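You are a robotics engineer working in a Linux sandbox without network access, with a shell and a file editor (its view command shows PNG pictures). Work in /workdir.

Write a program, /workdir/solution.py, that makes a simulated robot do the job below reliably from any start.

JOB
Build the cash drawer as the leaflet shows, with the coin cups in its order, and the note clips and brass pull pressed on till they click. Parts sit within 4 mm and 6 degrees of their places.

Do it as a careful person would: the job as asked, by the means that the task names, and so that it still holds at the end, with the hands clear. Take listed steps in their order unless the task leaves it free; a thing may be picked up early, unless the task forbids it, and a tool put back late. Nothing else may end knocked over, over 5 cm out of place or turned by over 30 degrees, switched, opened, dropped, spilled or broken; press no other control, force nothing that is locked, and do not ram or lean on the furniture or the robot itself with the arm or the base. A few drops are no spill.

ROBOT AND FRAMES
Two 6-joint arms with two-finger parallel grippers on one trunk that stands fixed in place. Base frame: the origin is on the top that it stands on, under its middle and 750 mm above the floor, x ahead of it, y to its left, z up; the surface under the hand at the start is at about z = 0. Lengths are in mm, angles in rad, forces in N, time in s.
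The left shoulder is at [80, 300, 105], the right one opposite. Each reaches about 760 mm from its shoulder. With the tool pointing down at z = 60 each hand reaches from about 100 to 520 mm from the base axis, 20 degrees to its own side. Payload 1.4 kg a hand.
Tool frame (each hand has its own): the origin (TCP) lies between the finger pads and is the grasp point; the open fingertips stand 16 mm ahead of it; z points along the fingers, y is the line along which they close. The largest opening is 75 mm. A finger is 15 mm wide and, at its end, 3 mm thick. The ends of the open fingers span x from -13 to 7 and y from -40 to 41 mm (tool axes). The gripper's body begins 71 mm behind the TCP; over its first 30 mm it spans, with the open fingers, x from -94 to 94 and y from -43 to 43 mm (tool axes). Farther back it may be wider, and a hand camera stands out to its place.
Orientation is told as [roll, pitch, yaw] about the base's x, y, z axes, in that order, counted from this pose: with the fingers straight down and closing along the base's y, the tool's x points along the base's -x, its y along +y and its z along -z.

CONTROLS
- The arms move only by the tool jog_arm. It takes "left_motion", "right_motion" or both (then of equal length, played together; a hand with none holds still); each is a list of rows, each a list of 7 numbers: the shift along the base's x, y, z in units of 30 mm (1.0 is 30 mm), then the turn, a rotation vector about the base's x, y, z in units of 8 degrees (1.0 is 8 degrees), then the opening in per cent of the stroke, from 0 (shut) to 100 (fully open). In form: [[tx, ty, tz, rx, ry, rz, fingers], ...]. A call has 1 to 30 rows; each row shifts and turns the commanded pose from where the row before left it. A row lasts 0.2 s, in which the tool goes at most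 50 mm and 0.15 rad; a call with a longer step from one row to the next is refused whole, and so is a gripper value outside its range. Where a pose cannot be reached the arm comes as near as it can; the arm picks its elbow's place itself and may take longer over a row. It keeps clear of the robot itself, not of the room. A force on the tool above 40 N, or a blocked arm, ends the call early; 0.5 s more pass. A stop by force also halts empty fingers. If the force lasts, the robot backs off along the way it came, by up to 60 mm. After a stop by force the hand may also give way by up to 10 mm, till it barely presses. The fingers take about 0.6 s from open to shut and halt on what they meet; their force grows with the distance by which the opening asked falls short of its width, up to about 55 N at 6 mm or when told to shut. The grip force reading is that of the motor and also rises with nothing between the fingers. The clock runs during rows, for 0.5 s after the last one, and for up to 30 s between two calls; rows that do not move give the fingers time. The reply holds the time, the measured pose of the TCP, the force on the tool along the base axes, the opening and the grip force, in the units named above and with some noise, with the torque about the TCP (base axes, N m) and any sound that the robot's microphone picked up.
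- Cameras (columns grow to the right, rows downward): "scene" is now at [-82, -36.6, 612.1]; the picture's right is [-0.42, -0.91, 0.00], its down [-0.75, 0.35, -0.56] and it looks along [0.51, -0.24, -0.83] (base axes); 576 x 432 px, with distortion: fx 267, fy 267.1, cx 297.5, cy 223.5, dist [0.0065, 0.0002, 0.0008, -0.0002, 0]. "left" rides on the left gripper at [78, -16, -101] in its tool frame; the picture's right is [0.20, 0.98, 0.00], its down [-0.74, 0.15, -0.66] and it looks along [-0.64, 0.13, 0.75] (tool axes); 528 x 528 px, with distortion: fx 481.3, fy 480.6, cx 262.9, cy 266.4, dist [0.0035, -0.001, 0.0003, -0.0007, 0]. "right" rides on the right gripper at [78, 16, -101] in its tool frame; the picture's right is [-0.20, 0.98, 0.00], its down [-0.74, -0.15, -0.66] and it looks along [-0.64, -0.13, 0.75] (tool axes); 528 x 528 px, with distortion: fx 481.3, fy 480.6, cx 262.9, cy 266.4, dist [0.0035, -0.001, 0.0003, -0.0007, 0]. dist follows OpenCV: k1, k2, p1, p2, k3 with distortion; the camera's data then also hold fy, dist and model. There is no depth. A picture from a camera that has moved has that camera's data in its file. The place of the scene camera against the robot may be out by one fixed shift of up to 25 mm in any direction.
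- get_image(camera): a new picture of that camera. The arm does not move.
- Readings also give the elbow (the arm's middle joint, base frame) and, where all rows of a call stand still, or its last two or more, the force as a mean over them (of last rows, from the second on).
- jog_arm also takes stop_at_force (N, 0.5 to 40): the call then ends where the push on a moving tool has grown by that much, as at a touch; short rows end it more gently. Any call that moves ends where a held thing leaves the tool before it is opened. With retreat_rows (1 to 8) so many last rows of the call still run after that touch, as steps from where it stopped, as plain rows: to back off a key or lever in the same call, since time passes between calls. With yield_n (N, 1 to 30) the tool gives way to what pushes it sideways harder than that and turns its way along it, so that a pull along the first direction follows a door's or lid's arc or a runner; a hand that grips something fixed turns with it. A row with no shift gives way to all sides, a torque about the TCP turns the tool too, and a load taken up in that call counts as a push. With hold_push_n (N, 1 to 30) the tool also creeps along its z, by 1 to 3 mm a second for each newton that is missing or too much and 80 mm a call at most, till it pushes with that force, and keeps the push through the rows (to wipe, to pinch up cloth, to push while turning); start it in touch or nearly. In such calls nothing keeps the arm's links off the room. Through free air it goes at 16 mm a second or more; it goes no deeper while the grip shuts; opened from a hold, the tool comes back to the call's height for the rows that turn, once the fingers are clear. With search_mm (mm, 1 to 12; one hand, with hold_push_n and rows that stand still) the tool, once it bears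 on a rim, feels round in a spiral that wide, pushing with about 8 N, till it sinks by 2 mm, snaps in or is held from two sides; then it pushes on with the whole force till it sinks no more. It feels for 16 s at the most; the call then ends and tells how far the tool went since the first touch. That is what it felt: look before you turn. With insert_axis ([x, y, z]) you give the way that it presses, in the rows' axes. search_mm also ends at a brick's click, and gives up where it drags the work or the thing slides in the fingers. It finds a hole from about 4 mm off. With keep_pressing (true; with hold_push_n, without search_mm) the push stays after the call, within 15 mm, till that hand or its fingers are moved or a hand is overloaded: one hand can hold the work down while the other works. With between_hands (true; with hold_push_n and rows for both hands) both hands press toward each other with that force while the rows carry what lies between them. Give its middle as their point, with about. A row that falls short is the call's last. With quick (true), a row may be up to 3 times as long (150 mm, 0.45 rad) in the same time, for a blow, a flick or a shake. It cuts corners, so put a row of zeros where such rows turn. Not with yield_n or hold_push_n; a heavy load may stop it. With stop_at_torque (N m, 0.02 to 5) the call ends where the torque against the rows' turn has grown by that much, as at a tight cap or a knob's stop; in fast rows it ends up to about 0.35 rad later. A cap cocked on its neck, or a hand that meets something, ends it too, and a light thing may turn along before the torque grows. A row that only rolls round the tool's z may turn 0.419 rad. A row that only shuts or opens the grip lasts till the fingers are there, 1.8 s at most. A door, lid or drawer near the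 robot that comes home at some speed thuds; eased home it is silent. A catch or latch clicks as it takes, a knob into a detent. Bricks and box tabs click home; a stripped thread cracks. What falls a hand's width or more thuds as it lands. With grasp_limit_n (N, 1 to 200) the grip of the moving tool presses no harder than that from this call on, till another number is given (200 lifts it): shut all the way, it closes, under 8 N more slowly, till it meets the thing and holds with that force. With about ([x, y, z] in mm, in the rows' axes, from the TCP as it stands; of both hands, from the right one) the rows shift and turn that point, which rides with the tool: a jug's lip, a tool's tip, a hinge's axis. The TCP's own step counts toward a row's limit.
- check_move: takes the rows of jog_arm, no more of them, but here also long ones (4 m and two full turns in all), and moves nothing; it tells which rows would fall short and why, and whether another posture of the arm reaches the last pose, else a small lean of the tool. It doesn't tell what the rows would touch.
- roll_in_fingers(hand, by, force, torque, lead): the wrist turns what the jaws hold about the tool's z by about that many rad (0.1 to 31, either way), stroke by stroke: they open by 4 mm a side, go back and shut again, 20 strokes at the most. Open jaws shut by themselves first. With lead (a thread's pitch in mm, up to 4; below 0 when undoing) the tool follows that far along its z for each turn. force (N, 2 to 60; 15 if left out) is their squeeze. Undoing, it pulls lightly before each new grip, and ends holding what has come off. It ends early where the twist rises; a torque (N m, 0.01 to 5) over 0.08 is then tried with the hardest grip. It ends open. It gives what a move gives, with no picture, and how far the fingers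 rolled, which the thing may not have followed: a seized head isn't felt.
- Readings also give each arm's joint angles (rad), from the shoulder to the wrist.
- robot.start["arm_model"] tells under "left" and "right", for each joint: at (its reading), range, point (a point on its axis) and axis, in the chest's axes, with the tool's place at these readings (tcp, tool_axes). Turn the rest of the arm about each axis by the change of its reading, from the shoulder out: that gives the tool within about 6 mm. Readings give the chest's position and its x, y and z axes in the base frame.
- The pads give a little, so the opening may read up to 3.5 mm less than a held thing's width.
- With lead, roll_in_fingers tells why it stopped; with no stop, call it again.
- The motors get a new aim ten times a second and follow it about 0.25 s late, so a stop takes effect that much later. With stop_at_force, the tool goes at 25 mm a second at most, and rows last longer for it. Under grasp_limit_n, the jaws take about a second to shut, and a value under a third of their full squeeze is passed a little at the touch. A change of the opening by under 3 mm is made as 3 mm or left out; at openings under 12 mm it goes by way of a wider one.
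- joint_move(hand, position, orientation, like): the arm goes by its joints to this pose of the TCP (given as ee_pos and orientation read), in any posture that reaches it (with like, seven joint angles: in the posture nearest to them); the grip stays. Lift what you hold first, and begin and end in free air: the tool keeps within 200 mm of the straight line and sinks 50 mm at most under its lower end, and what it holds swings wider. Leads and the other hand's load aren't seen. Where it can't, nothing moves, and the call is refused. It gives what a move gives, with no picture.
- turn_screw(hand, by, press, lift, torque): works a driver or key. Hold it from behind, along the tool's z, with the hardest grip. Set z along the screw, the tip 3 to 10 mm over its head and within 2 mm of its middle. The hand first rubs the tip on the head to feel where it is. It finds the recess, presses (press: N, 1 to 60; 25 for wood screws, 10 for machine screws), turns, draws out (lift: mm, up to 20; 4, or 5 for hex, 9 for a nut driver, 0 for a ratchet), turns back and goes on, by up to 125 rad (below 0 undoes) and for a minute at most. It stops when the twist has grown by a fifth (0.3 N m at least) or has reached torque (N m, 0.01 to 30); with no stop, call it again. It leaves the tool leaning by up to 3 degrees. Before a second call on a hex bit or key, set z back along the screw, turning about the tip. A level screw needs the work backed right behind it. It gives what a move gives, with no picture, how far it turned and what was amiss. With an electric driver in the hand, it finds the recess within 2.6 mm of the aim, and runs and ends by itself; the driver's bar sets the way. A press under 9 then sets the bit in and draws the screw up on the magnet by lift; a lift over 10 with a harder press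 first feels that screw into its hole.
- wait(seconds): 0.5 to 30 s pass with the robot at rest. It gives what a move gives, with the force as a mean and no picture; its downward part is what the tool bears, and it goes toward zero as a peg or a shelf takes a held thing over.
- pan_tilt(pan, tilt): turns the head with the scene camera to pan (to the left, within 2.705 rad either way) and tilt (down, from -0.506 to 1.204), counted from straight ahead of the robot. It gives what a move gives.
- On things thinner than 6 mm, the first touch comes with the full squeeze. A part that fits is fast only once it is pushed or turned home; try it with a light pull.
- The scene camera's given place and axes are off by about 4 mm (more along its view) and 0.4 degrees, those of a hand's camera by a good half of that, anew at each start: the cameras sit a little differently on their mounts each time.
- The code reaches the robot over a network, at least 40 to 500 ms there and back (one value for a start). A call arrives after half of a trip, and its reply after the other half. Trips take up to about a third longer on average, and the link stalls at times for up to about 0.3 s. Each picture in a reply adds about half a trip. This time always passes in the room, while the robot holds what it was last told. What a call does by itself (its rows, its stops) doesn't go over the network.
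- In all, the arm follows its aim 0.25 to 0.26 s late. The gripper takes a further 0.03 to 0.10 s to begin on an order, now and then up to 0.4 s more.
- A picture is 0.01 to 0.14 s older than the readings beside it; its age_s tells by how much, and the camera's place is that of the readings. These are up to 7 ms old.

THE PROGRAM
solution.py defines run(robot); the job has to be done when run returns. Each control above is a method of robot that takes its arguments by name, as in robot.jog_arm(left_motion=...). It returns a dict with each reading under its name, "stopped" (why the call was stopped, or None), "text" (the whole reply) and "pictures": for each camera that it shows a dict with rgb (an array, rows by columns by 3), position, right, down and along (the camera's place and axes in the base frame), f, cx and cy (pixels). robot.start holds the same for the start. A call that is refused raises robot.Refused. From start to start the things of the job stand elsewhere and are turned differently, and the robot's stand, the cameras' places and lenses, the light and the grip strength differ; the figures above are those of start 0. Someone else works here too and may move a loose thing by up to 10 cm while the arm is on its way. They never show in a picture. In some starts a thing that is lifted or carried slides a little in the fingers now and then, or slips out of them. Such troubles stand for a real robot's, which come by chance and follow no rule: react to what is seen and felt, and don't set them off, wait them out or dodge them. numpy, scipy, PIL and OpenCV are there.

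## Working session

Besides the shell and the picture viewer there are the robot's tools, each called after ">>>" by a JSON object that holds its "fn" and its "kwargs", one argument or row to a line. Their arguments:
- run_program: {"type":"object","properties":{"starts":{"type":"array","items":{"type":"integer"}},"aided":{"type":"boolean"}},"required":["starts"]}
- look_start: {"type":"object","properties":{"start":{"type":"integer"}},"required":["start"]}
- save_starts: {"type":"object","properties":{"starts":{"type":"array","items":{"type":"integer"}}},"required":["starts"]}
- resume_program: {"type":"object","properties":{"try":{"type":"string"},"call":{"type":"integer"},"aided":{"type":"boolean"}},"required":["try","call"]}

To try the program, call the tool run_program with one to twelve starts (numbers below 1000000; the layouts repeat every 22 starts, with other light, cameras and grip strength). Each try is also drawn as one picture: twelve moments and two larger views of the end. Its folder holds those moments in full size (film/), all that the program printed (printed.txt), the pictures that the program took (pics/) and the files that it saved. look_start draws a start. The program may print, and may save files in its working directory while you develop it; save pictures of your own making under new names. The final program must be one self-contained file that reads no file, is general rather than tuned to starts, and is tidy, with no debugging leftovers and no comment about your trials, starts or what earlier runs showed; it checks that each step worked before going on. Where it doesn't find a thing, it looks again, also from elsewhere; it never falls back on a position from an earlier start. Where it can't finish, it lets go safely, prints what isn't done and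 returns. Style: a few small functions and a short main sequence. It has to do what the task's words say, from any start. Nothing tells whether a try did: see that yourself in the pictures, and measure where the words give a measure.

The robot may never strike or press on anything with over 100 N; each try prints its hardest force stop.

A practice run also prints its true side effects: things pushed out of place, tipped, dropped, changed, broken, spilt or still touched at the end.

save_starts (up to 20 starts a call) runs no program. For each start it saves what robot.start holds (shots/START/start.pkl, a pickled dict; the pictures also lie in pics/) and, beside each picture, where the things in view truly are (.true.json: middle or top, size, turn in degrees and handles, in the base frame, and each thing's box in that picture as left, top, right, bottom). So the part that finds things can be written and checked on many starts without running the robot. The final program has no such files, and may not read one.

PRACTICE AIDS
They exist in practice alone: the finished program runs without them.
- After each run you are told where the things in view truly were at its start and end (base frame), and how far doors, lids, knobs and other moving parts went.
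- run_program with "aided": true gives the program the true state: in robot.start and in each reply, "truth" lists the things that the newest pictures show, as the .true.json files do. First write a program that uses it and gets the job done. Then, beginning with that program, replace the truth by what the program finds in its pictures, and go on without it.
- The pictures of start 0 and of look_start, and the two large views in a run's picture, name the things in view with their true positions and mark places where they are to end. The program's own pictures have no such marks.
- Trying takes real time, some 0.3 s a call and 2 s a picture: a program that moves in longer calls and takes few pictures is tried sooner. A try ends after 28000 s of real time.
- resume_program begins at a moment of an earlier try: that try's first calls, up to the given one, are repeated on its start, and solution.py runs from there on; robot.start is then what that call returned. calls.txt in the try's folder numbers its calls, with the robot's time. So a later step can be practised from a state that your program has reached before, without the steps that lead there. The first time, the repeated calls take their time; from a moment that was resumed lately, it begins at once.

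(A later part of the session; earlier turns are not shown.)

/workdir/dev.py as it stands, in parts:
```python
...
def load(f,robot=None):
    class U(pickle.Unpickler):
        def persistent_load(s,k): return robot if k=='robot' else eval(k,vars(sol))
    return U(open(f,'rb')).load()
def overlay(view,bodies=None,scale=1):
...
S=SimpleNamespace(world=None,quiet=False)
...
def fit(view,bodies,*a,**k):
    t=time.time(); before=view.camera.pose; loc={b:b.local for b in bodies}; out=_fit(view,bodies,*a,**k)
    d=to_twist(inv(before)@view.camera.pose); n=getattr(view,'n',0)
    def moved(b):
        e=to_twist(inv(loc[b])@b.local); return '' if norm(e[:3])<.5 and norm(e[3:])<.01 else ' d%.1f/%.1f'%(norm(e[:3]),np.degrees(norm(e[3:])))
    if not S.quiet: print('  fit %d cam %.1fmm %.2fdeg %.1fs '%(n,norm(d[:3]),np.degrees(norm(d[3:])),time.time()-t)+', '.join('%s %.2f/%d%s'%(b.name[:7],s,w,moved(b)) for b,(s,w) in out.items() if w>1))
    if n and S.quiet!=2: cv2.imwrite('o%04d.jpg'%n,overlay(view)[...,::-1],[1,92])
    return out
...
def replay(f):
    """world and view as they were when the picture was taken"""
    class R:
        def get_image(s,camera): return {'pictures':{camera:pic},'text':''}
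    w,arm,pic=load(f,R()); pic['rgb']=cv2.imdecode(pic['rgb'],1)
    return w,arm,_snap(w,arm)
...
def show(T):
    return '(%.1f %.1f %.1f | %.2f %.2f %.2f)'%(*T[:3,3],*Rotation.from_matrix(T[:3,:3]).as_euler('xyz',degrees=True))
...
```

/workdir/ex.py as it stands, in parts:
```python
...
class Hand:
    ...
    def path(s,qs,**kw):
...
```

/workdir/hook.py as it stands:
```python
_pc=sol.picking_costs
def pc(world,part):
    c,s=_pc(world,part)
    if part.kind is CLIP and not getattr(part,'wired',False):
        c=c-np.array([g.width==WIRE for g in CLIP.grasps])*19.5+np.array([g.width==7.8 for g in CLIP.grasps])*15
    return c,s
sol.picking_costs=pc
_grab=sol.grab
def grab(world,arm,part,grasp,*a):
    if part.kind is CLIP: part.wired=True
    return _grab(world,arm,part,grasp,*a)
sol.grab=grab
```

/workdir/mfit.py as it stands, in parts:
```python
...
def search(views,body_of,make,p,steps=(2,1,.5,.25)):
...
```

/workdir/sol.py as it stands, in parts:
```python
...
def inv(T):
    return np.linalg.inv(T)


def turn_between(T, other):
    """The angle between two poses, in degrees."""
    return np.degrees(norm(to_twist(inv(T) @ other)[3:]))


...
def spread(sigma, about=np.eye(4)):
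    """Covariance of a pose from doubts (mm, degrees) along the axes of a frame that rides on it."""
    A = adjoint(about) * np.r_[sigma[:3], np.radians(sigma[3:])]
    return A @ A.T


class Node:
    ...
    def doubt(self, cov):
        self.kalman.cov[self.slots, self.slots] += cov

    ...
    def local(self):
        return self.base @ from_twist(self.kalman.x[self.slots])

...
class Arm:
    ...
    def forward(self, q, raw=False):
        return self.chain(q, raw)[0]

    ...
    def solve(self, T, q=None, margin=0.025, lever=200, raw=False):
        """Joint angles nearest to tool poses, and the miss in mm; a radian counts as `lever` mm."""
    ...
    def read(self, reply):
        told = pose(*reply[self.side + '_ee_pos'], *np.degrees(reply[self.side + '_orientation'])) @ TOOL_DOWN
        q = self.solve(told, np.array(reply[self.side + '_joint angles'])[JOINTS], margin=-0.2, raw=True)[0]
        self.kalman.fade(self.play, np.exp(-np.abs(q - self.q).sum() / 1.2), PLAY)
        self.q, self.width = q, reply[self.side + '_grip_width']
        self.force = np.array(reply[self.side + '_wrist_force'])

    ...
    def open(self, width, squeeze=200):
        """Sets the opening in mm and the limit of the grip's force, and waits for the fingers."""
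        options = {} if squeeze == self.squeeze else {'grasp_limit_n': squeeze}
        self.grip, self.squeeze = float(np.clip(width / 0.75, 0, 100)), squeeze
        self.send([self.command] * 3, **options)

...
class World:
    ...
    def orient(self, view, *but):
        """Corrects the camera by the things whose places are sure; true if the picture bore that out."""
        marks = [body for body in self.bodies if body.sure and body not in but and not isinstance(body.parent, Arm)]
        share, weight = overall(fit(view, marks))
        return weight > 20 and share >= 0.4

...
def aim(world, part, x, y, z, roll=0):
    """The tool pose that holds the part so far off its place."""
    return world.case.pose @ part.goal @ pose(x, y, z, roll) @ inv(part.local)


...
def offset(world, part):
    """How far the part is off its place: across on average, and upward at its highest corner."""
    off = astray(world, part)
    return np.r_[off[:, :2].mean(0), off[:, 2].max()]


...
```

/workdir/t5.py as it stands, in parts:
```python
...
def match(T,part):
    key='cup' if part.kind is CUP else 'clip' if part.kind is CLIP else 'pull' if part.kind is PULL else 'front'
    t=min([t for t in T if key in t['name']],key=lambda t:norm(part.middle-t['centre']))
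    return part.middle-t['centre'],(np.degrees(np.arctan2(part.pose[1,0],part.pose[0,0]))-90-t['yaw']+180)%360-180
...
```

```bash
cd /workdir; grep -A1 "out of reach" runs/063_start45[18]/log.txt | cut -d- -f2- | cut -c1-260 | head -20; echo; grep -B14 -A4 "^note clip: the fingers" runs/063_start454/log.txt | cut -c1-170; echo; grep -B10 -A3 "^note clip: the left" runs/063_start458/log.txt | cut -c1-230; echo;  grep -B12 -A3 "^brass pull: the fin" runs/063_start457/log.txt | cut -c1-170
```

```text
runs/063_start451/log.txt:   [568] right hand out of reach, approached as far as the arm can: row 14 (row 14: the arm would meet the robot's body; short by 4.0 mm and 0.0 rad)
   REFUSED joint_move 568 it found no way there; nothing moved
runs/063_start451/log.txt:   [570] right hand out of reach, approached as far as the arm can: row 2 (row 2: the arm would meet the robot's body; short by 4.0 mm and 0.0 rad)
   REFUSED joint_move 570 it found no way there; nothing moved
runs/063_start451/log.txt:   [572] right hand out of reach, approached as far as the arm can: row 1 (row 1: the arm would meet the robot's body; short by 3.0 mm and 0.0 rad)
   REFUSED joint_move 572 it found no way there; nothing moved
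runs/063_start451/log.txt:   [574] right hand out of reach, approached as far as the arm can: row 1 (row 1: the arm would meet the robot's body; short by 3.0 mm and 0.0 rad)
   REFUSED joint_move 574 it found no way there; nothing moved
-
runs/063_start458/log.txt:   [668] left hand out of reach, approached as far as the arm can: row 6 (row 6: the arm would meet the robot's body; short by 3.0 mm and 0.0 rad)
   REFUSED joint_move 668 it found no way there; nothing moved
-
runs/063_start458/log.txt:   [690] left hand out of reach, approached as far as the arm can: row 6 (row 6: joint 4 at its end (1 is at the shoulder); short by 12.0 mm and 0.035 rad)
FOLLOW FAILED from [ 0.62 -0.22  1.33  1.43  1.05  0.69] to [ 0.45 -0.3   1.22  1.51  0.96  0.62] at [ 0.55 -0.24  1.17  1.5   1.01  0.61] cmd [ 0.55 -0.24  1.17  1.5   1.02  0.61] (200.4 100.7 367.4 | -135.63 11.66 -177.85)

  fit 611 cam 0.6mm 0.16deg 2.1s case 0.81/68, clip ho 0.77/4, back bo 0.74/26, cross r 0.83/46, divider 0.77/65, divider 0.82/88, oak fro 0.79/47, red cup 0.74/82, blue 
  fit 611 cam 0.0mm 0.00deg 0.3s green c 0.77/96 d0.7/0.3
 PLACED [611] True False (-0.6 -0.2 -0.4 | 0.12 -0.29 -0.11) 1.0 
CHECKPOINT FITTED green cup 611 t=1325
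  fit 615 cam 0.0mm 0.00deg 0.2s jig 0.76/9, case 0.78/24, rack 0.74/36, clip ho 0.85/18, back bo 0.79/12, cross r 0.81/1, divider 0.69/5, divider 0.75/5, oak fro 0.86/38
LEG note clip  left grasp 46 w25 c0.0 tilt 12 skew 0 -> (240.0 125.0 10.0 | 0.00 25.70 -45.92) 7s
  fit 617 cam 0.5mm 0.28deg 0.3s clip ho 0.67/52, note cl 0.78/42, note cl 0.72/35, brass p 0.75/60
  fit 617 cam 0.0mm 0.00deg 0.1s note cl 0.35/74
  fit 617 cam 0.0mm 0.01deg 0.2s note cl 0.69/72 d10.4/2.4
  fit 619 cam 1.1mm 0.37deg 0.1s clip ho 0.67/50, note cl 0.67/15, note cl 0.76/18, brass p 0.76/65
  fit 619 cam 0.0mm 0.01deg 0.1s note cl 0.63/80 d0.2/0.9
  fit 621 cam 0.3mm 0.15deg 0.5s clip ho 0.70/48, note cl 0.73/13, note cl 0.48/5, brass p 0.76/54
  fit 621 cam 0.0mm 0.01deg 0.1s note cl 0.61/91 d0.1/1.0
   over [621] 
note clip: the fingers shut to 0.0 mm
RECOVER [625] [('left', 0.0, False), ('right', 74.8, False)]
locate note clip [629]
  fit 631 cam 0.7mm 0.25deg 0.3s clip ho 0.81/74, note cl 0.35/7, note cl 0.42/14, brass p 0.81/67
  fit 631 cam 0.0mm 0.00deg 0.1s note cl 0.41/61

PASS [675]
  meeting grasp 2 [ 0.62 -0.24  1.42  1.36  1.04  0.73]
  fit 679 cam 0.0mm 0.00deg 0.1s 
  fit 679 cam 0.3mm 0.09deg 0.2s note cl 0.71/57 d0.3/0.6
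  fit 681 cam 0.0mm 0.00deg 0.1s 
  fit 681 cam 0.3mm 0.03deg 0.1s note cl 0.69/75
   over [681] 
 hold [687] width 25.1 (-0.5 0.4 0.4 | 0.12 -0.25 0.17)
   [690] left hand out of reach, approached as far as the arm can: row 6 (row 6: joint 4 at its end (1 is at the shoulder); short by 12.0 mm and 0.035 rad)
FOLLOW FAILED from [ 0.62 -0.22  1.33  1.43  1.05  0.69] to [ 0.45 -0.3   1.22  1.51  0.96  0.62] at [ 0.55 -0.24  1.17  1.5   1.01  0.61] cmd [ 0.55 -0.24  1.17  1.5   1.02  0.61] (200.4 100.7 367.4 | -135.63 11.66 -177.85)
note clip: the left arm was held back
RECOVER [692] [('left', 14.9, False), ('right', 25.1, True)]
  fit 702 cam 1.0mm 0.28deg 0.2s clip ho 0.57/4, note cl 0.62/27
  fit 702 cam 0.0mm 0.00deg 0.1s note cl 0.74/127 d2.9/0.2

   press [796] 9 (434.3 -256.2 75.4 | -179.33 1.48 -179.61) F [ 4.2  0.  13. ]
  fit 800 cam 1.1mm 0.31deg 0.3s jig 0.83/13, case 0.77/41, rack 0.75/2, back bo 0.78/76, divider 0.78/20, note cl 0.61/36, brass p 0.85/25
  fit 800 cam 0.0mm 0.00deg 0.1s note cl 0.71/47 d0.8/0.3
 PLACED [800] True True (-0.6 -0.3 -0.4 | -0.01 -0.30 -0.07) 1.0 
CHECKPOINT FITTED note clip 800 t=2070
  fit 804 cam 0.1mm 0.01deg 0.2s jig 0.84/6, case 0.82/35, rack 0.77/44, clip ho 0.85/26, back bo 0.82/26, cross r 0.83/2, divider 0.83/7, divider 0.79/7, oak fro 0.84/49
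LEG brass pull  right grasp 41 w23 c0.4 tilt 8 skew 7 -> (165.0 80.0 16.3 | 0.00 0.00 79.34) 5s
  fit 806 cam 1.6mm 0.42deg 0.4s jig 0.78/17, back bo 0.65/39, divider 0.65/1, note cl 0.64/72
  fit 806 cam 0.4mm 0.11deg 0.1s brass p 0.85/56
  fit 808 cam 0.6mm 0.14deg 0.1s jig 0.82/19, back bo 0.68/53, divider 0.73/2, note cl 0.70/78
  fit 808 cam 0.1mm 0.01deg 0.1s brass p 0.85/51
   over [808] 
brass pull: the fingers shut to 0.0 mm
RECOVER [812] [('left', 75.1, False), ('right', 0.0, False)]
locate brass pull [816]
  fit 818 cam 1.0mm 0.17deg 0.4s jig 0.85/61, case 0.67/57, back bo 0.83/92, divider 0.74/11, note cl 0.51/14, note cl 0.47/5 d0.7/0.0, note cl 0.68/16
```

```bash
cd /workdir; grep "CHECKPOINT\|^LEG\|WORKED\|PLACED\|RECOVER" runs/063_start452/log.txt | head -36 | cut -c1-140; awk '/LEG oak/{f=1} f' runs/063_start452/log.txt | grep "step\|in hand\|hold" | head -40 | cut -c1-130
```

```text
CHECKPOINT ready 106 t=313
LEG back board  right grasp 33 w12 c0.0 tilt 16 skew 0 -> home tilt 16 15s
   WORKED to 0.2 [144] (0.4 -0.3 0.1 | -0.03 -0.21 -0.13)
 PLACED [149] True False (0.8 -0.4 0.2 | -0.13 0.07 -0.22) 1.4 
CHECKPOINT FITTED back board 149 t=405
LEG cross rail  right grasp 27 w6 c0.0 tilt 8 skew 0 -> home tilt 8 11s
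   WORKED to -0.8 [184] (0.0 0.0 -1.4 | -0.25 0.39 0.15)
 PLACED [189] True False (0.0 0.8 0.0 | -0.25 0.12 0.02) 1.1 
CHECKPOINT FITTED cross rail 189 t=482
LEG divider  right grasp 12 w6 c0.0 tilt 0 skew 0 -> home tilt 0 6s
   WORKED to 1.0 [226] (0.4 -0.6 -0.1 | -0.29 0.62 0.04)
 PLACED [231] True False (0.7 -0.7 -0.1 | 0.07 0.04 0.07) 1.1 
CHECKPOINT FITTED divider 231 t=560
LEG divider  right grasp 12 w6 c0.0 tilt 0 skew 0 -> home tilt 0 0s
   WORKED to -0.7 [266] (1.0 -0.0 -1.5 | -0.05 0.45 -0.08)
 PLACED [271] True False (0.4 0.1 -0.3 | 0.03 0.10 0.11) 0.7 
CHECKPOINT FITTED divider 271 t=630
LEG oak front  right grasp 35 w18 c0.5 tilt 16 skew 0 -> home tilt 16 5s
   WORKED to 55.4 [398] (1.2 0.9 45.5 | 3.37 3.62 3.82)
   WORKED to 64.0 [506] (6.9 3.2 51.6 | 4.30 2.39 3.99)
   WORKED to 23.8 [790] (0.5 -3.4 22.9 | 0.30 -0.59 -0.05)
RECOVER [790] [('left', 75.0, False), ('right', 17.9, True)]
LEG oak front  right grasp 20 w18 c0.0 tilt 0 skew 0 -> home tilt 0 1s
   WORKED to 1.2 [899] (-0.0 1.5 -0.3 | 0.55 0.03 0.44)
 PLACED [904] True False (-0.0 1.3 0.1 | 0.06 0.05 -0.31) 1.6 
CHECKPOINT FITTED oak front 904 t=1595
LEG black cup  right grasp 6 w3 c0.0 tilt 0 skew 0 -> home tilt 0 0s
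   WORKED to -1.2 [955] (-0.7 1.0 -1.4 | 0.42 0.16 0.14)
 PLACED [960] True False (-0.8 0.1 -1.2 | 0.28 0.26 0.22) 1.5 
CHECKPOINT FITTED black cup 960 t=1698
LEG white cup  right grasp 4 w3 c0.0 tilt 7 skew 0 -> home tilt 8 0s
   WORKED to 2.3 [990] (0.6 -0.0 1.7 | 1.01 -0.59 -0.59)
 PLACED [995] True False (0.5 0.7 -0.8 | 0.30 -0.23 0.06) 1.3 
CHECKPOINT FITTED white cup 995 t=1767
LEG blue cup  right grasp 8 w3 c0.0 tilt 8 skew 0 -> home tilt 8 0s
   WORKED to 45.2 [1021] (-1.3 -0.9 45.1 | -0.15 0.15 -0.03)
 hold [285] width 17.9 (0.3 -0.8 0.8 | 0.12 0.05 -0.35)
   in hand [287] (-1.2 0.1 -0.8 | -0.38 -0.49 0.15) off (213.6 -345.3 28.4 | -0.44 -0.07 0.21) 
   in hand [291] (-0.9 0.1 -1.0 | -0.19 -0.38 0.14) off (0.0 1.9 71.6 | 0.22 0.63 -0.22) 
   in hand [293] (-0.9 0.1 -1.1 | -0.12 -0.34 0.14) off (-1.3 1.1 63.6 | 0.44 -0.09 0.24) 
   in hand [298] (-0.9 0.1 -1.2 | -0.06 -0.29 0.10) off (-0.0 0.1 54.1 | -0.01 -0.27 -0.06) 
   step [298] [-1.3  0. ] top 54.2 (-0.0 0.1 54.1 | -0.01 -0.27 -0.06) F 2 -1 3 
   in hand [300] (-0.9 0.1 -1.1 | -0.21 -0.19 0.16) off (-0.3 0.2 52.5 | 0.52 -1.59 -0.05) 
   step [300] [-1.3  0. ] top 54.2 (-0.3 0.2 52.5 | 0.52 -1.59 -0.05) F 3 -1 5 
   in hand [302] (-12.2 0.0 2.7 | 0.85 8.11 3.04) off (-0.3 -10.8 46.9 | 8.13 -0.38 -3.08) 
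   step [302] [-0.92  0.04] top 69.6 (-0.3 -10.8 46.9 | 8.13 -0.38 -3.08) F -2 -1 7 
   in hand [308] (-10.7 0.0 1.9 | 2.42 11.55 2.78) off (5.0 -6.3 55.3 | 3.64 -0.42 0.48) 
   step [308] [-1.3  -1.57] top 65.5 (5.0 -6.3 55.3 | 3.64 -0.42 0.48) F 3 -4 4 
   in hand [314] (-9.2 -0.0 1.1 | 2.58 13.17 2.55) off (8.7 -5.8 53.1 | 3.10 -0.77 2.24) 
   step [314] [-1.75 -0.78] top 61.8 (8.7 -5.8 53.1 | 3.10 -0.77 2.24) F 2 -5 8 
   in hand [320] (-13.0 0.0 3.5 | 1.70 13.58 3.20) off (1.5 -9.5 49.1 | 2.94 0.79 4.10) 
   step [320] [-0.85 -0.78] top 57.4 (1.5 -9.5 49.1 | 2.94 0.79 4.10) F 3 5 3 
   in hand [326] (-13.4 0.0 3.7 | 1.59 13.40 3.23) off (1.5 -7.7 48.0 | 2.50 2.16 4.06) 
   step [326] [-1.3  -2.52] top 55.3 (1.5 -7.7 48.0 | 2.50 2.16 4.06) F -0 -1 2 
   in hand [332] (-17.9 -0.0 6.4 | 0.14 13.89 4.13) off (2.4 -7.6 48.3 | 3.29 2.83 3.50) 
   step [332] [-2.66 -0.79] top 57.9 (2.4 -7.6 48.3 | 3.29 2.83 3.50) F -4 -1 -4 
   in hand [338] (-18.3 0.0 6.8 | 0.02 13.41 4.14) off (1.4 -5.0 45.5 | 2.68 3.87 4.27) 
   step [338] [-2.2  0. ] top 53.6 (1.4 -5.0 45.5 | 2.68 3.87 4.27) F -2 -2 -2 
   in hand [344] (-18.0 -0.0 6.6 | -0.03 13.10 4.08) off (2.3 -3.3 46.1 | 2.89 3.99 3.85) 
   step [344] [ 0.06 -0.79] top 54.8 (2.3 -3.3 46.1 | 2.89 3.99 3.85) F -2 -1 -1 
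   in hand [350] (-18.0 0.0 6.4 | -0.03 12.81 4.06) off (3.8 -2.7 45.7 | 3.03 2.50 3.92) 
   step [350] [-0.4  0. ] top 54.5 (3.8 -2.7 45.7 | 3.03 2.50 3.92) F 1 1 3 
   in hand [356] (-18.0 -0.0 6.5 | -0.04 12.68 4.08) off (1.4 -2.8 45.5 | 3.44 2.10 3.93) 
   step [356] [-3.19  0.  ] top 55.4 (1.4 -2.8 45.5 | 3.44 2.10 3.93) F -1 1 2 
   in hand [362] (-18.1 -0.0 6.6 | -0.07 12.59 4.10) off (2.2 0.4 45.9 | 3.55 3.34 3.78) 
   step [362] [-1.75  0.78] top 56.4 (2.2 0.4 45.9 | 3.55 3.34 3.78) F -1 0 0 
   in hand [368] (-18.2 -0.0 6.7 | -0.09 12.56 4.11) off (2.2 -0.1 45.2 | 3.18 3.76 3.92) 
   step [368] [-0.85  0.78] top 54.7 (2.2 -0.1 45.2 | 3.18 3.76 3.92) F 1 0 -0 
   in hand [374] (-18.3 -0.0 6.7 | -0.14 12.47 4.12) off (0.7 -0.7 45.4 | 3.63 2.53 3.93) 
   step [374] [-2.66  0.79] top 55.9 (0.7 -0.7 45.4 | 3.63 2.53 3.93) F -0 -1 3 
   in hand [380] (-17.7 -0.0 6.4 | -0.17 12.22 4.08) off (3.9 0.6 45.6 | 3.51 2.07 3.72) 
   step [380] [0.59 0.  ] top 55.7 (3.9 0.6 45.6 | 3.51 2.07 3.72) F 1 -2 1 
   in hand [386] (-18.0 -0.0 6.5 | -0.21 12.24 4.08) off (2.8 0.7 45.3 | 3.16 3.68 3.38) 
   step [386] [0.06 0.79] top 54.7 (2.8 0.7 45.3 | 3.16 3.68 3.38) F -1 -2 -2 
   in hand [392] (-17.9 -0.0 6.6 | -0.25 12.18 4.06) off (1.9 1.8 45.9 | 3.38 3.57 3.74) 
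   step [392] [-1.3   1.57] top 55.9 (1.9 1.8 45.9 | 3.38 3.57 3.74) F 0 -2 1 
```

```bash
cd /workdir; cat > tmp/g2.py <<'E'
import sys; sys.path.insert(0,'/workdir')
from dev import *
import glob
for n in 298,302,308,314,332,356,392,506,600,700,790:
    f=sorted(glob.glob('/workdir/runs/063_start452/v*.pkl')); f=[x for x in f if int(x[-8:-4])<=n][-1]
    w,a,_=load(f); p=a.load
    T=aim(w,p,0,0,offset(w,p)[2]); q,m=a.solve(T,a.q,margin=.012,lever=100)
    print(f[-9:],'q',a.q,'miss %.1f'%m,'swing %.1f'%turn_between(inv(a.grasp.pose),p.local),'left',show(inv(T)@a.forward(q)))
print(a.limits.T)
ims=[cv2.imread('/workdir/runs/063_start452/o%04d.jpg'%n) for n in (300,302,356,392)]
cv2.imwrite('/workdir/tmp/m.png',np.hstack([cv2.resize(i,(400,400)) for i in ims]))
E
python tmp/g2.py; grep "WORKED" runs/05[3-5]_*/log.txt runs/063*/log.txt | awk '{if ($4>5 && ($4<44 || $4>52.5)) print}' | cut -c1-130
```

```text
v0298.pkl q [ 0.29 -0.36  2.15  1.43  1.82  1.92] miss 0.0 swing 0.4 left (-0.0 0.0 -0.0 | -0.00 -0.00 0.00)
v0302.pkl q [ 0.29 -0.36  2.17  1.41  1.83  1.92] miss 0.0 swing 0.3 left (-0.0 0.0 -0.0 | -0.00 -0.00 0.00)
v0308.pkl q [ 0.44 -0.31  2.13  1.47  1.95  2.03] miss 4.3 swing 8.7 left (-1.3 0.6 0.6 | -0.03 1.60 -1.66)
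v0314.pkl q [ 0.46 -0.3   2.14  1.45  1.99  2.03] miss 8.3 swing 12.1 left (-2.4 1.2 1.3 | -0.21 3.11 -3.15)
v0332.pkl q [ 0.49 -0.21  2.1   1.51  1.96  2.01] miss 10.8 swing 13.8 left (-3.2 1.4 1.3 | -0.02 3.89 -4.33)
v0356.pkl q [ 0.5  -0.22  2.11  1.49  1.94  2.01] miss 10.4 swing 13.4 left (-2.6 1.6 1.9 | -0.74 3.93 -3.97)
v0392.pkl q [ 0.5  -0.19  2.08  1.51  1.92  2.02] miss 9.8 swing 12.9 left (-2.4 1.6 1.9 | -0.76 3.72 -3.70)
v0506.pkl q [ 0.5  -0.22  2.08  1.5   1.93  2.01] miss 10.9 swing 13.2 left (-2.1 2.0 2.9 | -1.55 4.30 -3.62)
v0596.pkl q [ 0.38 -0.3   2.21  1.37  1.9   1.96] miss 1.0 swing 5.6 left (-0.3 0.1 0.1 | 0.01 0.36 -0.38)
v0698.pkl q [ 0.33 -0.33  2.26  1.31  1.8   1.9 ] miss 0.0 swing 3.9 left (0.0 0.0 -0.0 | -0.00 0.00 0.00)
v0790.pkl q [ 0.36 -0.28  2.22  1.34  1.81  1.92] miss 0.0 swing 5.3 left (0.0 0.0 0.0 | -0.00 -0.00 0.00)
[[-2.57 -1.52  0.45 -1.52  0.05 -2.02]
 [ 3.01  2.05  3.04  1.52  3.09  2.02]]
runs/054_start220/log.txt:   WORKED to 68.5 [361] (10.5 -4.4 53.5 | 5.37 0.57 2.90)
runs/055_start244/log.txt:   WORKED to 40.5 [514] (-0.3 0.5 40.3 | 0.51 -0.04 0.08)
runs/063_start452/log.txt:   WORKED to 55.4 [398] (1.2 0.9 45.5 | 3.37 3.62 3.82)
runs/063_start452/log.txt:   WORKED to 64.0 [506] (6.9 3.2 51.6 | 4.30 2.39 3.99)
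runs/063_start452/log.txt:   WORKED to 23.8 [790] (0.5 -3.4 22.9 | 0.30 -0.59 -0.05)
runs/063_start456/log.txt:   WORKED to 41.3 [475] (-1.5 0.1 40.9 | 0.40 0.44 0.09)
```

View /workdir/tmp/m.png

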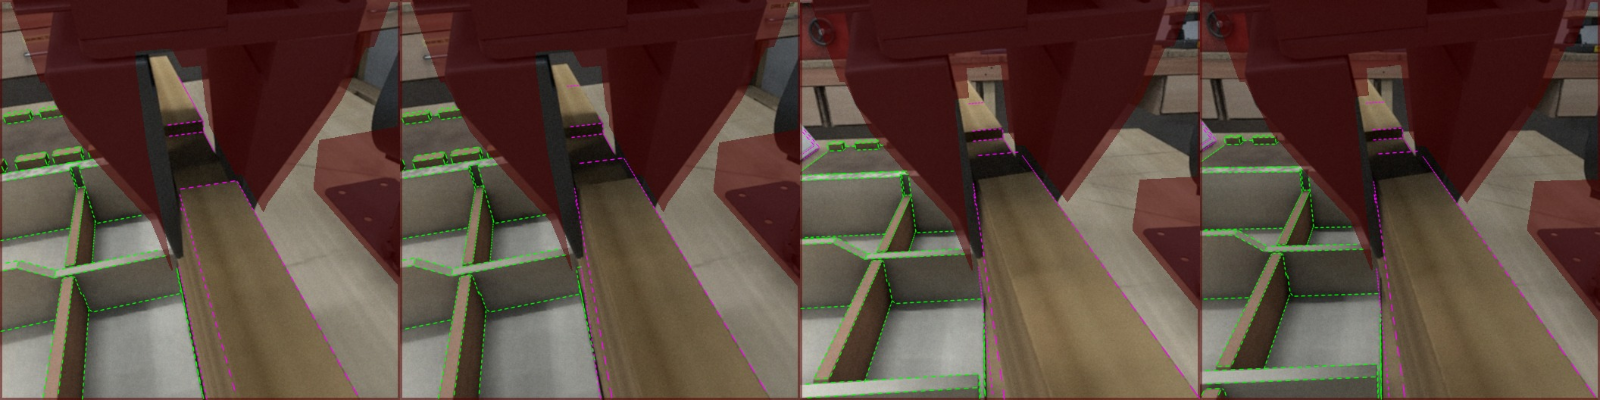

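```bash
cd /workdir; cat > tmp/g3.py <<'E'
import glob,re,numpy as np
tot=0
for f in sorted(glob.glob('/workdir/runs/0[456]*/log.txt')):
    if int(f.split('/')[3][:3])<44: continue
    L=open(f).read().split('\n'); prev=None
    for i,l in enumerate(L):
        if l.startswith(' hold'): prev=np.zeros(6); first=True
        m=re.match(r'   in hand \[(\d+)\] \((.*?)\)',l)
        if m and prev is not None:
            v=np.array(m[2].replace('|','').split(),float); n=m[1]; tot+=1
            fits=[x for x in L[max(0,i-5):i] if x.startswith('  fit '+n+' ')][1:]
            sh=[re.search(r's (.*?) (\d\.\d\d)/(\d+)',x) for x in fits]; sh=[s for s in sh if s]
            d=v-prev
            if sh and (np.abs(d[:3]).max()>4 or np.abs(d[3:]).max()>3) and sh[0][1] in('oak fro','back bo','cross r','divider'):
                print(f.split('/')[3],n,'first' if first else '',sh[0][1],[s[2]+'/'+s[3] for s in sh],np.round(d,1))
            prev=v; first=False
print(tot)
E
python tmp/g3.py | cut -c1-150; ls -d runs/0[456]*/ | while read d; do n=$(ls $d | grep -c '^v.*pkl'); [ $n -gt 100 ] && echo -n "${d:5:-1} "; done; df -h /workdir | tail -1
```

```text
054_start220 330  oak fro ['0.69/77', '0.69/76', '0.72/60'] [-3.7 -0.  -0.7  1.3 12.1  3.5]
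054_start220 337  oak fro ['0.52/71', '0.69/65', '0.72/79'] [ 2.1 -0.1 -2.   1.8  4.7 -1.5]
054_start220 343  oak fro ['0.59/106', '0.70/69', '0.66/97'] [-8.4  0.3  0.7  0.1  2.   0.1]
054_start220 355  oak fro ['0.64/71', '0.66/69', '0.71/77'] [ 2.9 -0.4  2.6 -1.8  3.6  1.5]
055_start261 153 first cross r ['0.64/63', '0.82/60'] [-0.1  0.1  9.9  0.2 -0.7 -0.2]
055_start261 237  divider ['0.74/52', '0.78/55'] [-1.6  0.1  2.8  0.   3.2 -0.1]
055_start262 112 first back bo ['0.45/96', '0.78/84'] [ 7.4  0.1 13.5  0.3 -1.6 -0.6]
063_start452 302  oak fro ['0.43/82', '0.65/84', '0.69/77'] [-11.3  -0.1   3.8   1.1   8.3   2.9]
063_start452 308  oak fro ['0.42/79', '0.61/79', '0.66/72'] [ 1.5  0.  -0.8  1.6  3.4 -0.3]
063_start452 332  oak fro ['0.63/72', '0.62/73', '0.67/71'] [-4.5 -0.   2.7 -1.5  0.5  0.9]
063_start452 586  oak fro ['0.48/62', '0.62/77', '0.65/74'] [-8.2  0.1  3.9 -4.9 -2.2  1.6]
063_start452 588  oak fro ['0.49/73', '0.63/72', '0.67/75'] [15.2 -0.2 -5.8  4.6 -2.  -2.4]
063_start452 824 first oak fro ['0.73/74', '0.83/73'] [-7.2  0.1 -0.3 -0.4 -0.8 -0.2]
063_start455 195 first divider ['0.67/56', '0.82/53'] [ 1.2  0.2  7.9  0.2  4.2 -0. ]
063_start455 277 first divider ['0.78/59', '0.78/58'] [ 4.3 -0.1  1.4  0.4  1.5  0.1]
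063_start456 116  back bo ['0.63/69', '0.79/67'] [ 4.4  0.1  1.9 -0.3  1.  -0. ]
063_start459 291  oak fro ['0.72/84', '0.79/81'] [ 0.3  0.   0.   0.1 -3.3 -0.1]
063_start461 315 first oak fro ['0.65/91', '0.75/92'] [ 5.4  0.  -2.2 -0.7  0.7  0.1]
2612
054_start220 055_start21 055_start243 055_start244 055_start248 055_start250 055_start251 055_start253 055_start256 055_start257 055_start261 055_start262 063_start451 063_start452 063_start453 063_start454 063_start455 063_start456 063_start457 063_start458 063_start459 063_start460 063_start461 /dev/vda        252G   15G   67G  19% /
```

```bash
cd /workdir; cat > tmp/g4.py <<'E'
import sys; sys.path.insert(0,'/workdir')
from dev import *
S.quiet=2
ims=[]
for run,n in ('063_start452',302),('054_start220',330),('055_start262',112),('055_start261',153):
    w,a,view=replay('/workdir/runs/%s/v%04d.pkl'%(run,n)); part=a.load; k=w.kalman
    w.orient(view); x,cov=k.x,k.cov
    for slide,twist in (0.3,.1),(4,.1),(4,.7),(10,.1),(10,.7),(10,6):
        k.x,k.cov=x,cov.copy(); part.doubt(spread([slide,0,slide,twist,slide,twist],inv(part.local)))
        s,wt=fit(view,[part])[part]; print(run,n,slide,twist,'%.2f/%d'%(s,wt),show(part.local@a.grasp.pose))
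        if n>300 and (slide,twist) in((.3,.1),(4,.1),(10,.1),(10,6)): ims.append(cv2.resize(overlay(view,[part])[...,::-1],(400,400)))
cv2.imwrite('/workdir/tmp/m.png',np.vstack([np.hstack(ims[:4]),np.hstack(ims[4:])]))
E
python tmp/g4.py; sed -n '/^def fit(/,/^def overall/p' src/d_vision.py
```

```text
063_start452 302 0.3 0.1 0.43/82 (-0.8 0.1 -0.7 | -0.32 0.41 0.02)
063_start452 302 4 0.1 0.65/84 (-1.3 0.1 -1.1 | -0.30 1.88 0.15)
063_start452 302 4 0.7 0.70/76 (-6.8 0.1 1.2 | -0.56 4.62 1.55)
063_start452 302 10 0.1 0.65/84 (-1.3 0.1 -1.1 | -0.30 1.89 0.15)
063_start452 302 10 0.7 0.69/77 (-9.9 0.1 2.5 | -0.35 5.99 2.09)
063_start452 302 10 6 0.69/77 (-12.2 0.0 2.7 | 0.85 8.11 3.04)
054_start220 330 0.3 0.1 0.69/77 (0.4 0.0 1.6 | -0.23 -7.95 0.20)
054_start220 330 4 0.1 0.69/76 (0.3 0.0 1.6 | -0.25 -8.14 0.20)
054_start220 330 4 0.7 0.81/65 (-0.1 0.0 2.1 | -0.90 -8.26 0.31)
054_start220 330 10 0.1 0.69/76 (0.3 0.0 1.6 | -0.25 -8.16 0.20)
054_start220 330 10 0.7 0.78/66 (2.9 0.0 2.6 | -1.12 -3.29 1.61)
054_start220 330 10 6 0.72/60 (-3.3 -0.0 1.0 | 1.10 4.21 3.68)
055_start262 112 0.3 0.1 0.45/96 (0.3 -0.1 -1.5 | -0.47 1.57 -0.17)
055_start262 112 4 0.1 0.78/84 (7.4 0.1 13.5 | 0.27 -1.60 -0.63)
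055_start262 112 4 0.7 0.81/79 (8.8 -0.1 15.0 | 0.08 0.63 0.05)
055_start262 112 10 0.1 0.75/84 (3.0 -0.1 18.4 | 0.08 0.67 0.08)
055_start262 112 10 0.7 0.81/80 (8.6 -0.1 16.0 | 0.04 0.48 0.06)
055_start262 112 10 6 0.49/34 (-7.6 0.0 -21.0 | 2.74 12.36 4.12)
055_start261 153 0.3 0.1 0.64/63 (2.0 0.4 2.3 | 0.45 -2.13 0.18)
055_start261 153 4 0.1 0.82/60 (-0.1 0.1 9.9 | 0.16 -0.73 -0.16)
055_start261 153 4 0.7 0.82/61 (-0.1 0.1 9.8 | 0.20 -0.74 -0.20)
055_start261 153 10 0.1 0.82/60 (-0.5 -0.0 11.5 | 0.09 -0.46 -0.18)
055_start261 153 10 0.7 0.77/61 (2.7 -0.1 12.9 | 0.33 6.70 0.60)
055_start261 153 10 6 0.56/42 (7.2 0.1 1.6 | 7.55 17.17 4.20)
def fit(view, bodies, least=0.4, roughness=0.2):
    """Corrects the filter by the edges of bodies. Returns each body's share of edges found and edges due.

    The correction is kept only if the share of all is at least `least`.
    """
    kalman = view.camera.kalman
    prior, support = kalman.x, {body: (0, 0) for body in bodies}
    kalman.x = coarse_state(view, bodies)
    for reach, gate in (6, 2.5), (4, 1.4), (3, 0.8):
        outline = view.outline(bodies)
        if outline.weight.sum() < 3:
            kalman.x = prior
            return support
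        offsets, strengths = view.edges_near(outline, reach)
        strengths = strengths ** 2 / (strengths ** 2 + 0.06 ** 2) * np.sqrt(strengths / (strengths.max(1, keepdims=True) + 1e-9))
        shown, member = np.unique(outline.body, return_inverse=True)
        J = np.vstack([view.relative(bodies[k])[1] for k in shown])
        H = (np.eye(len(shown))[member][:, :, None] * view.slopes(outline)[:, None]).reshape(len(member), -1)
        _, edge, count = np.unique(outline.edge * 100 + member, return_inverse=True, return_counts=True)
        variance = gate ** 2 + np.minimum(count[edge], 8) * (roughness * view.focal[0] / outline.points[:, 2]) ** 2
        cov, start, step = J @ kalman.cov @ J.T, J @ (kalman.x - prior), np.zeros(len(J))
        for width in np.linspace(1.5, 1, 6) * gate:
            odds = strengths * np.exp(-0.5 * ((offsets - (H @ step)[:, None]) / width) ** 2)
            found = odds.sum(1) / (odds.sum(1) + 0.15)
            weighted = H.T * found * outline.weight / variance
            gain = np.linalg.inv(np.eye(len(J)) + weighted @ H @ cov)
            pull = gain @ weighted @ ((odds * offsets).sum(1) / (odds.sum(1) + 1e-9) + H @ start)
            step = cov @ pull - start
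        kalman.x = prior + kalman.cov @ J.T @ pull
    for k, body in enumerate(bodies):
        weight = outline.weight * (outline.body == k)
        support[body] = (weight @ found / max(weight.sum(), 1e-9), weight.sum())
    if overall(support)[0] < least:
        kalman.x = prior
    else:
        link = kalman.cov @ J.T
        shrink = link @ gain @ weighted @ H @ link.T
        kalman.cov = kalman.cov - (shrink + shrink.T) / 2
    return support


def overall(support):
```

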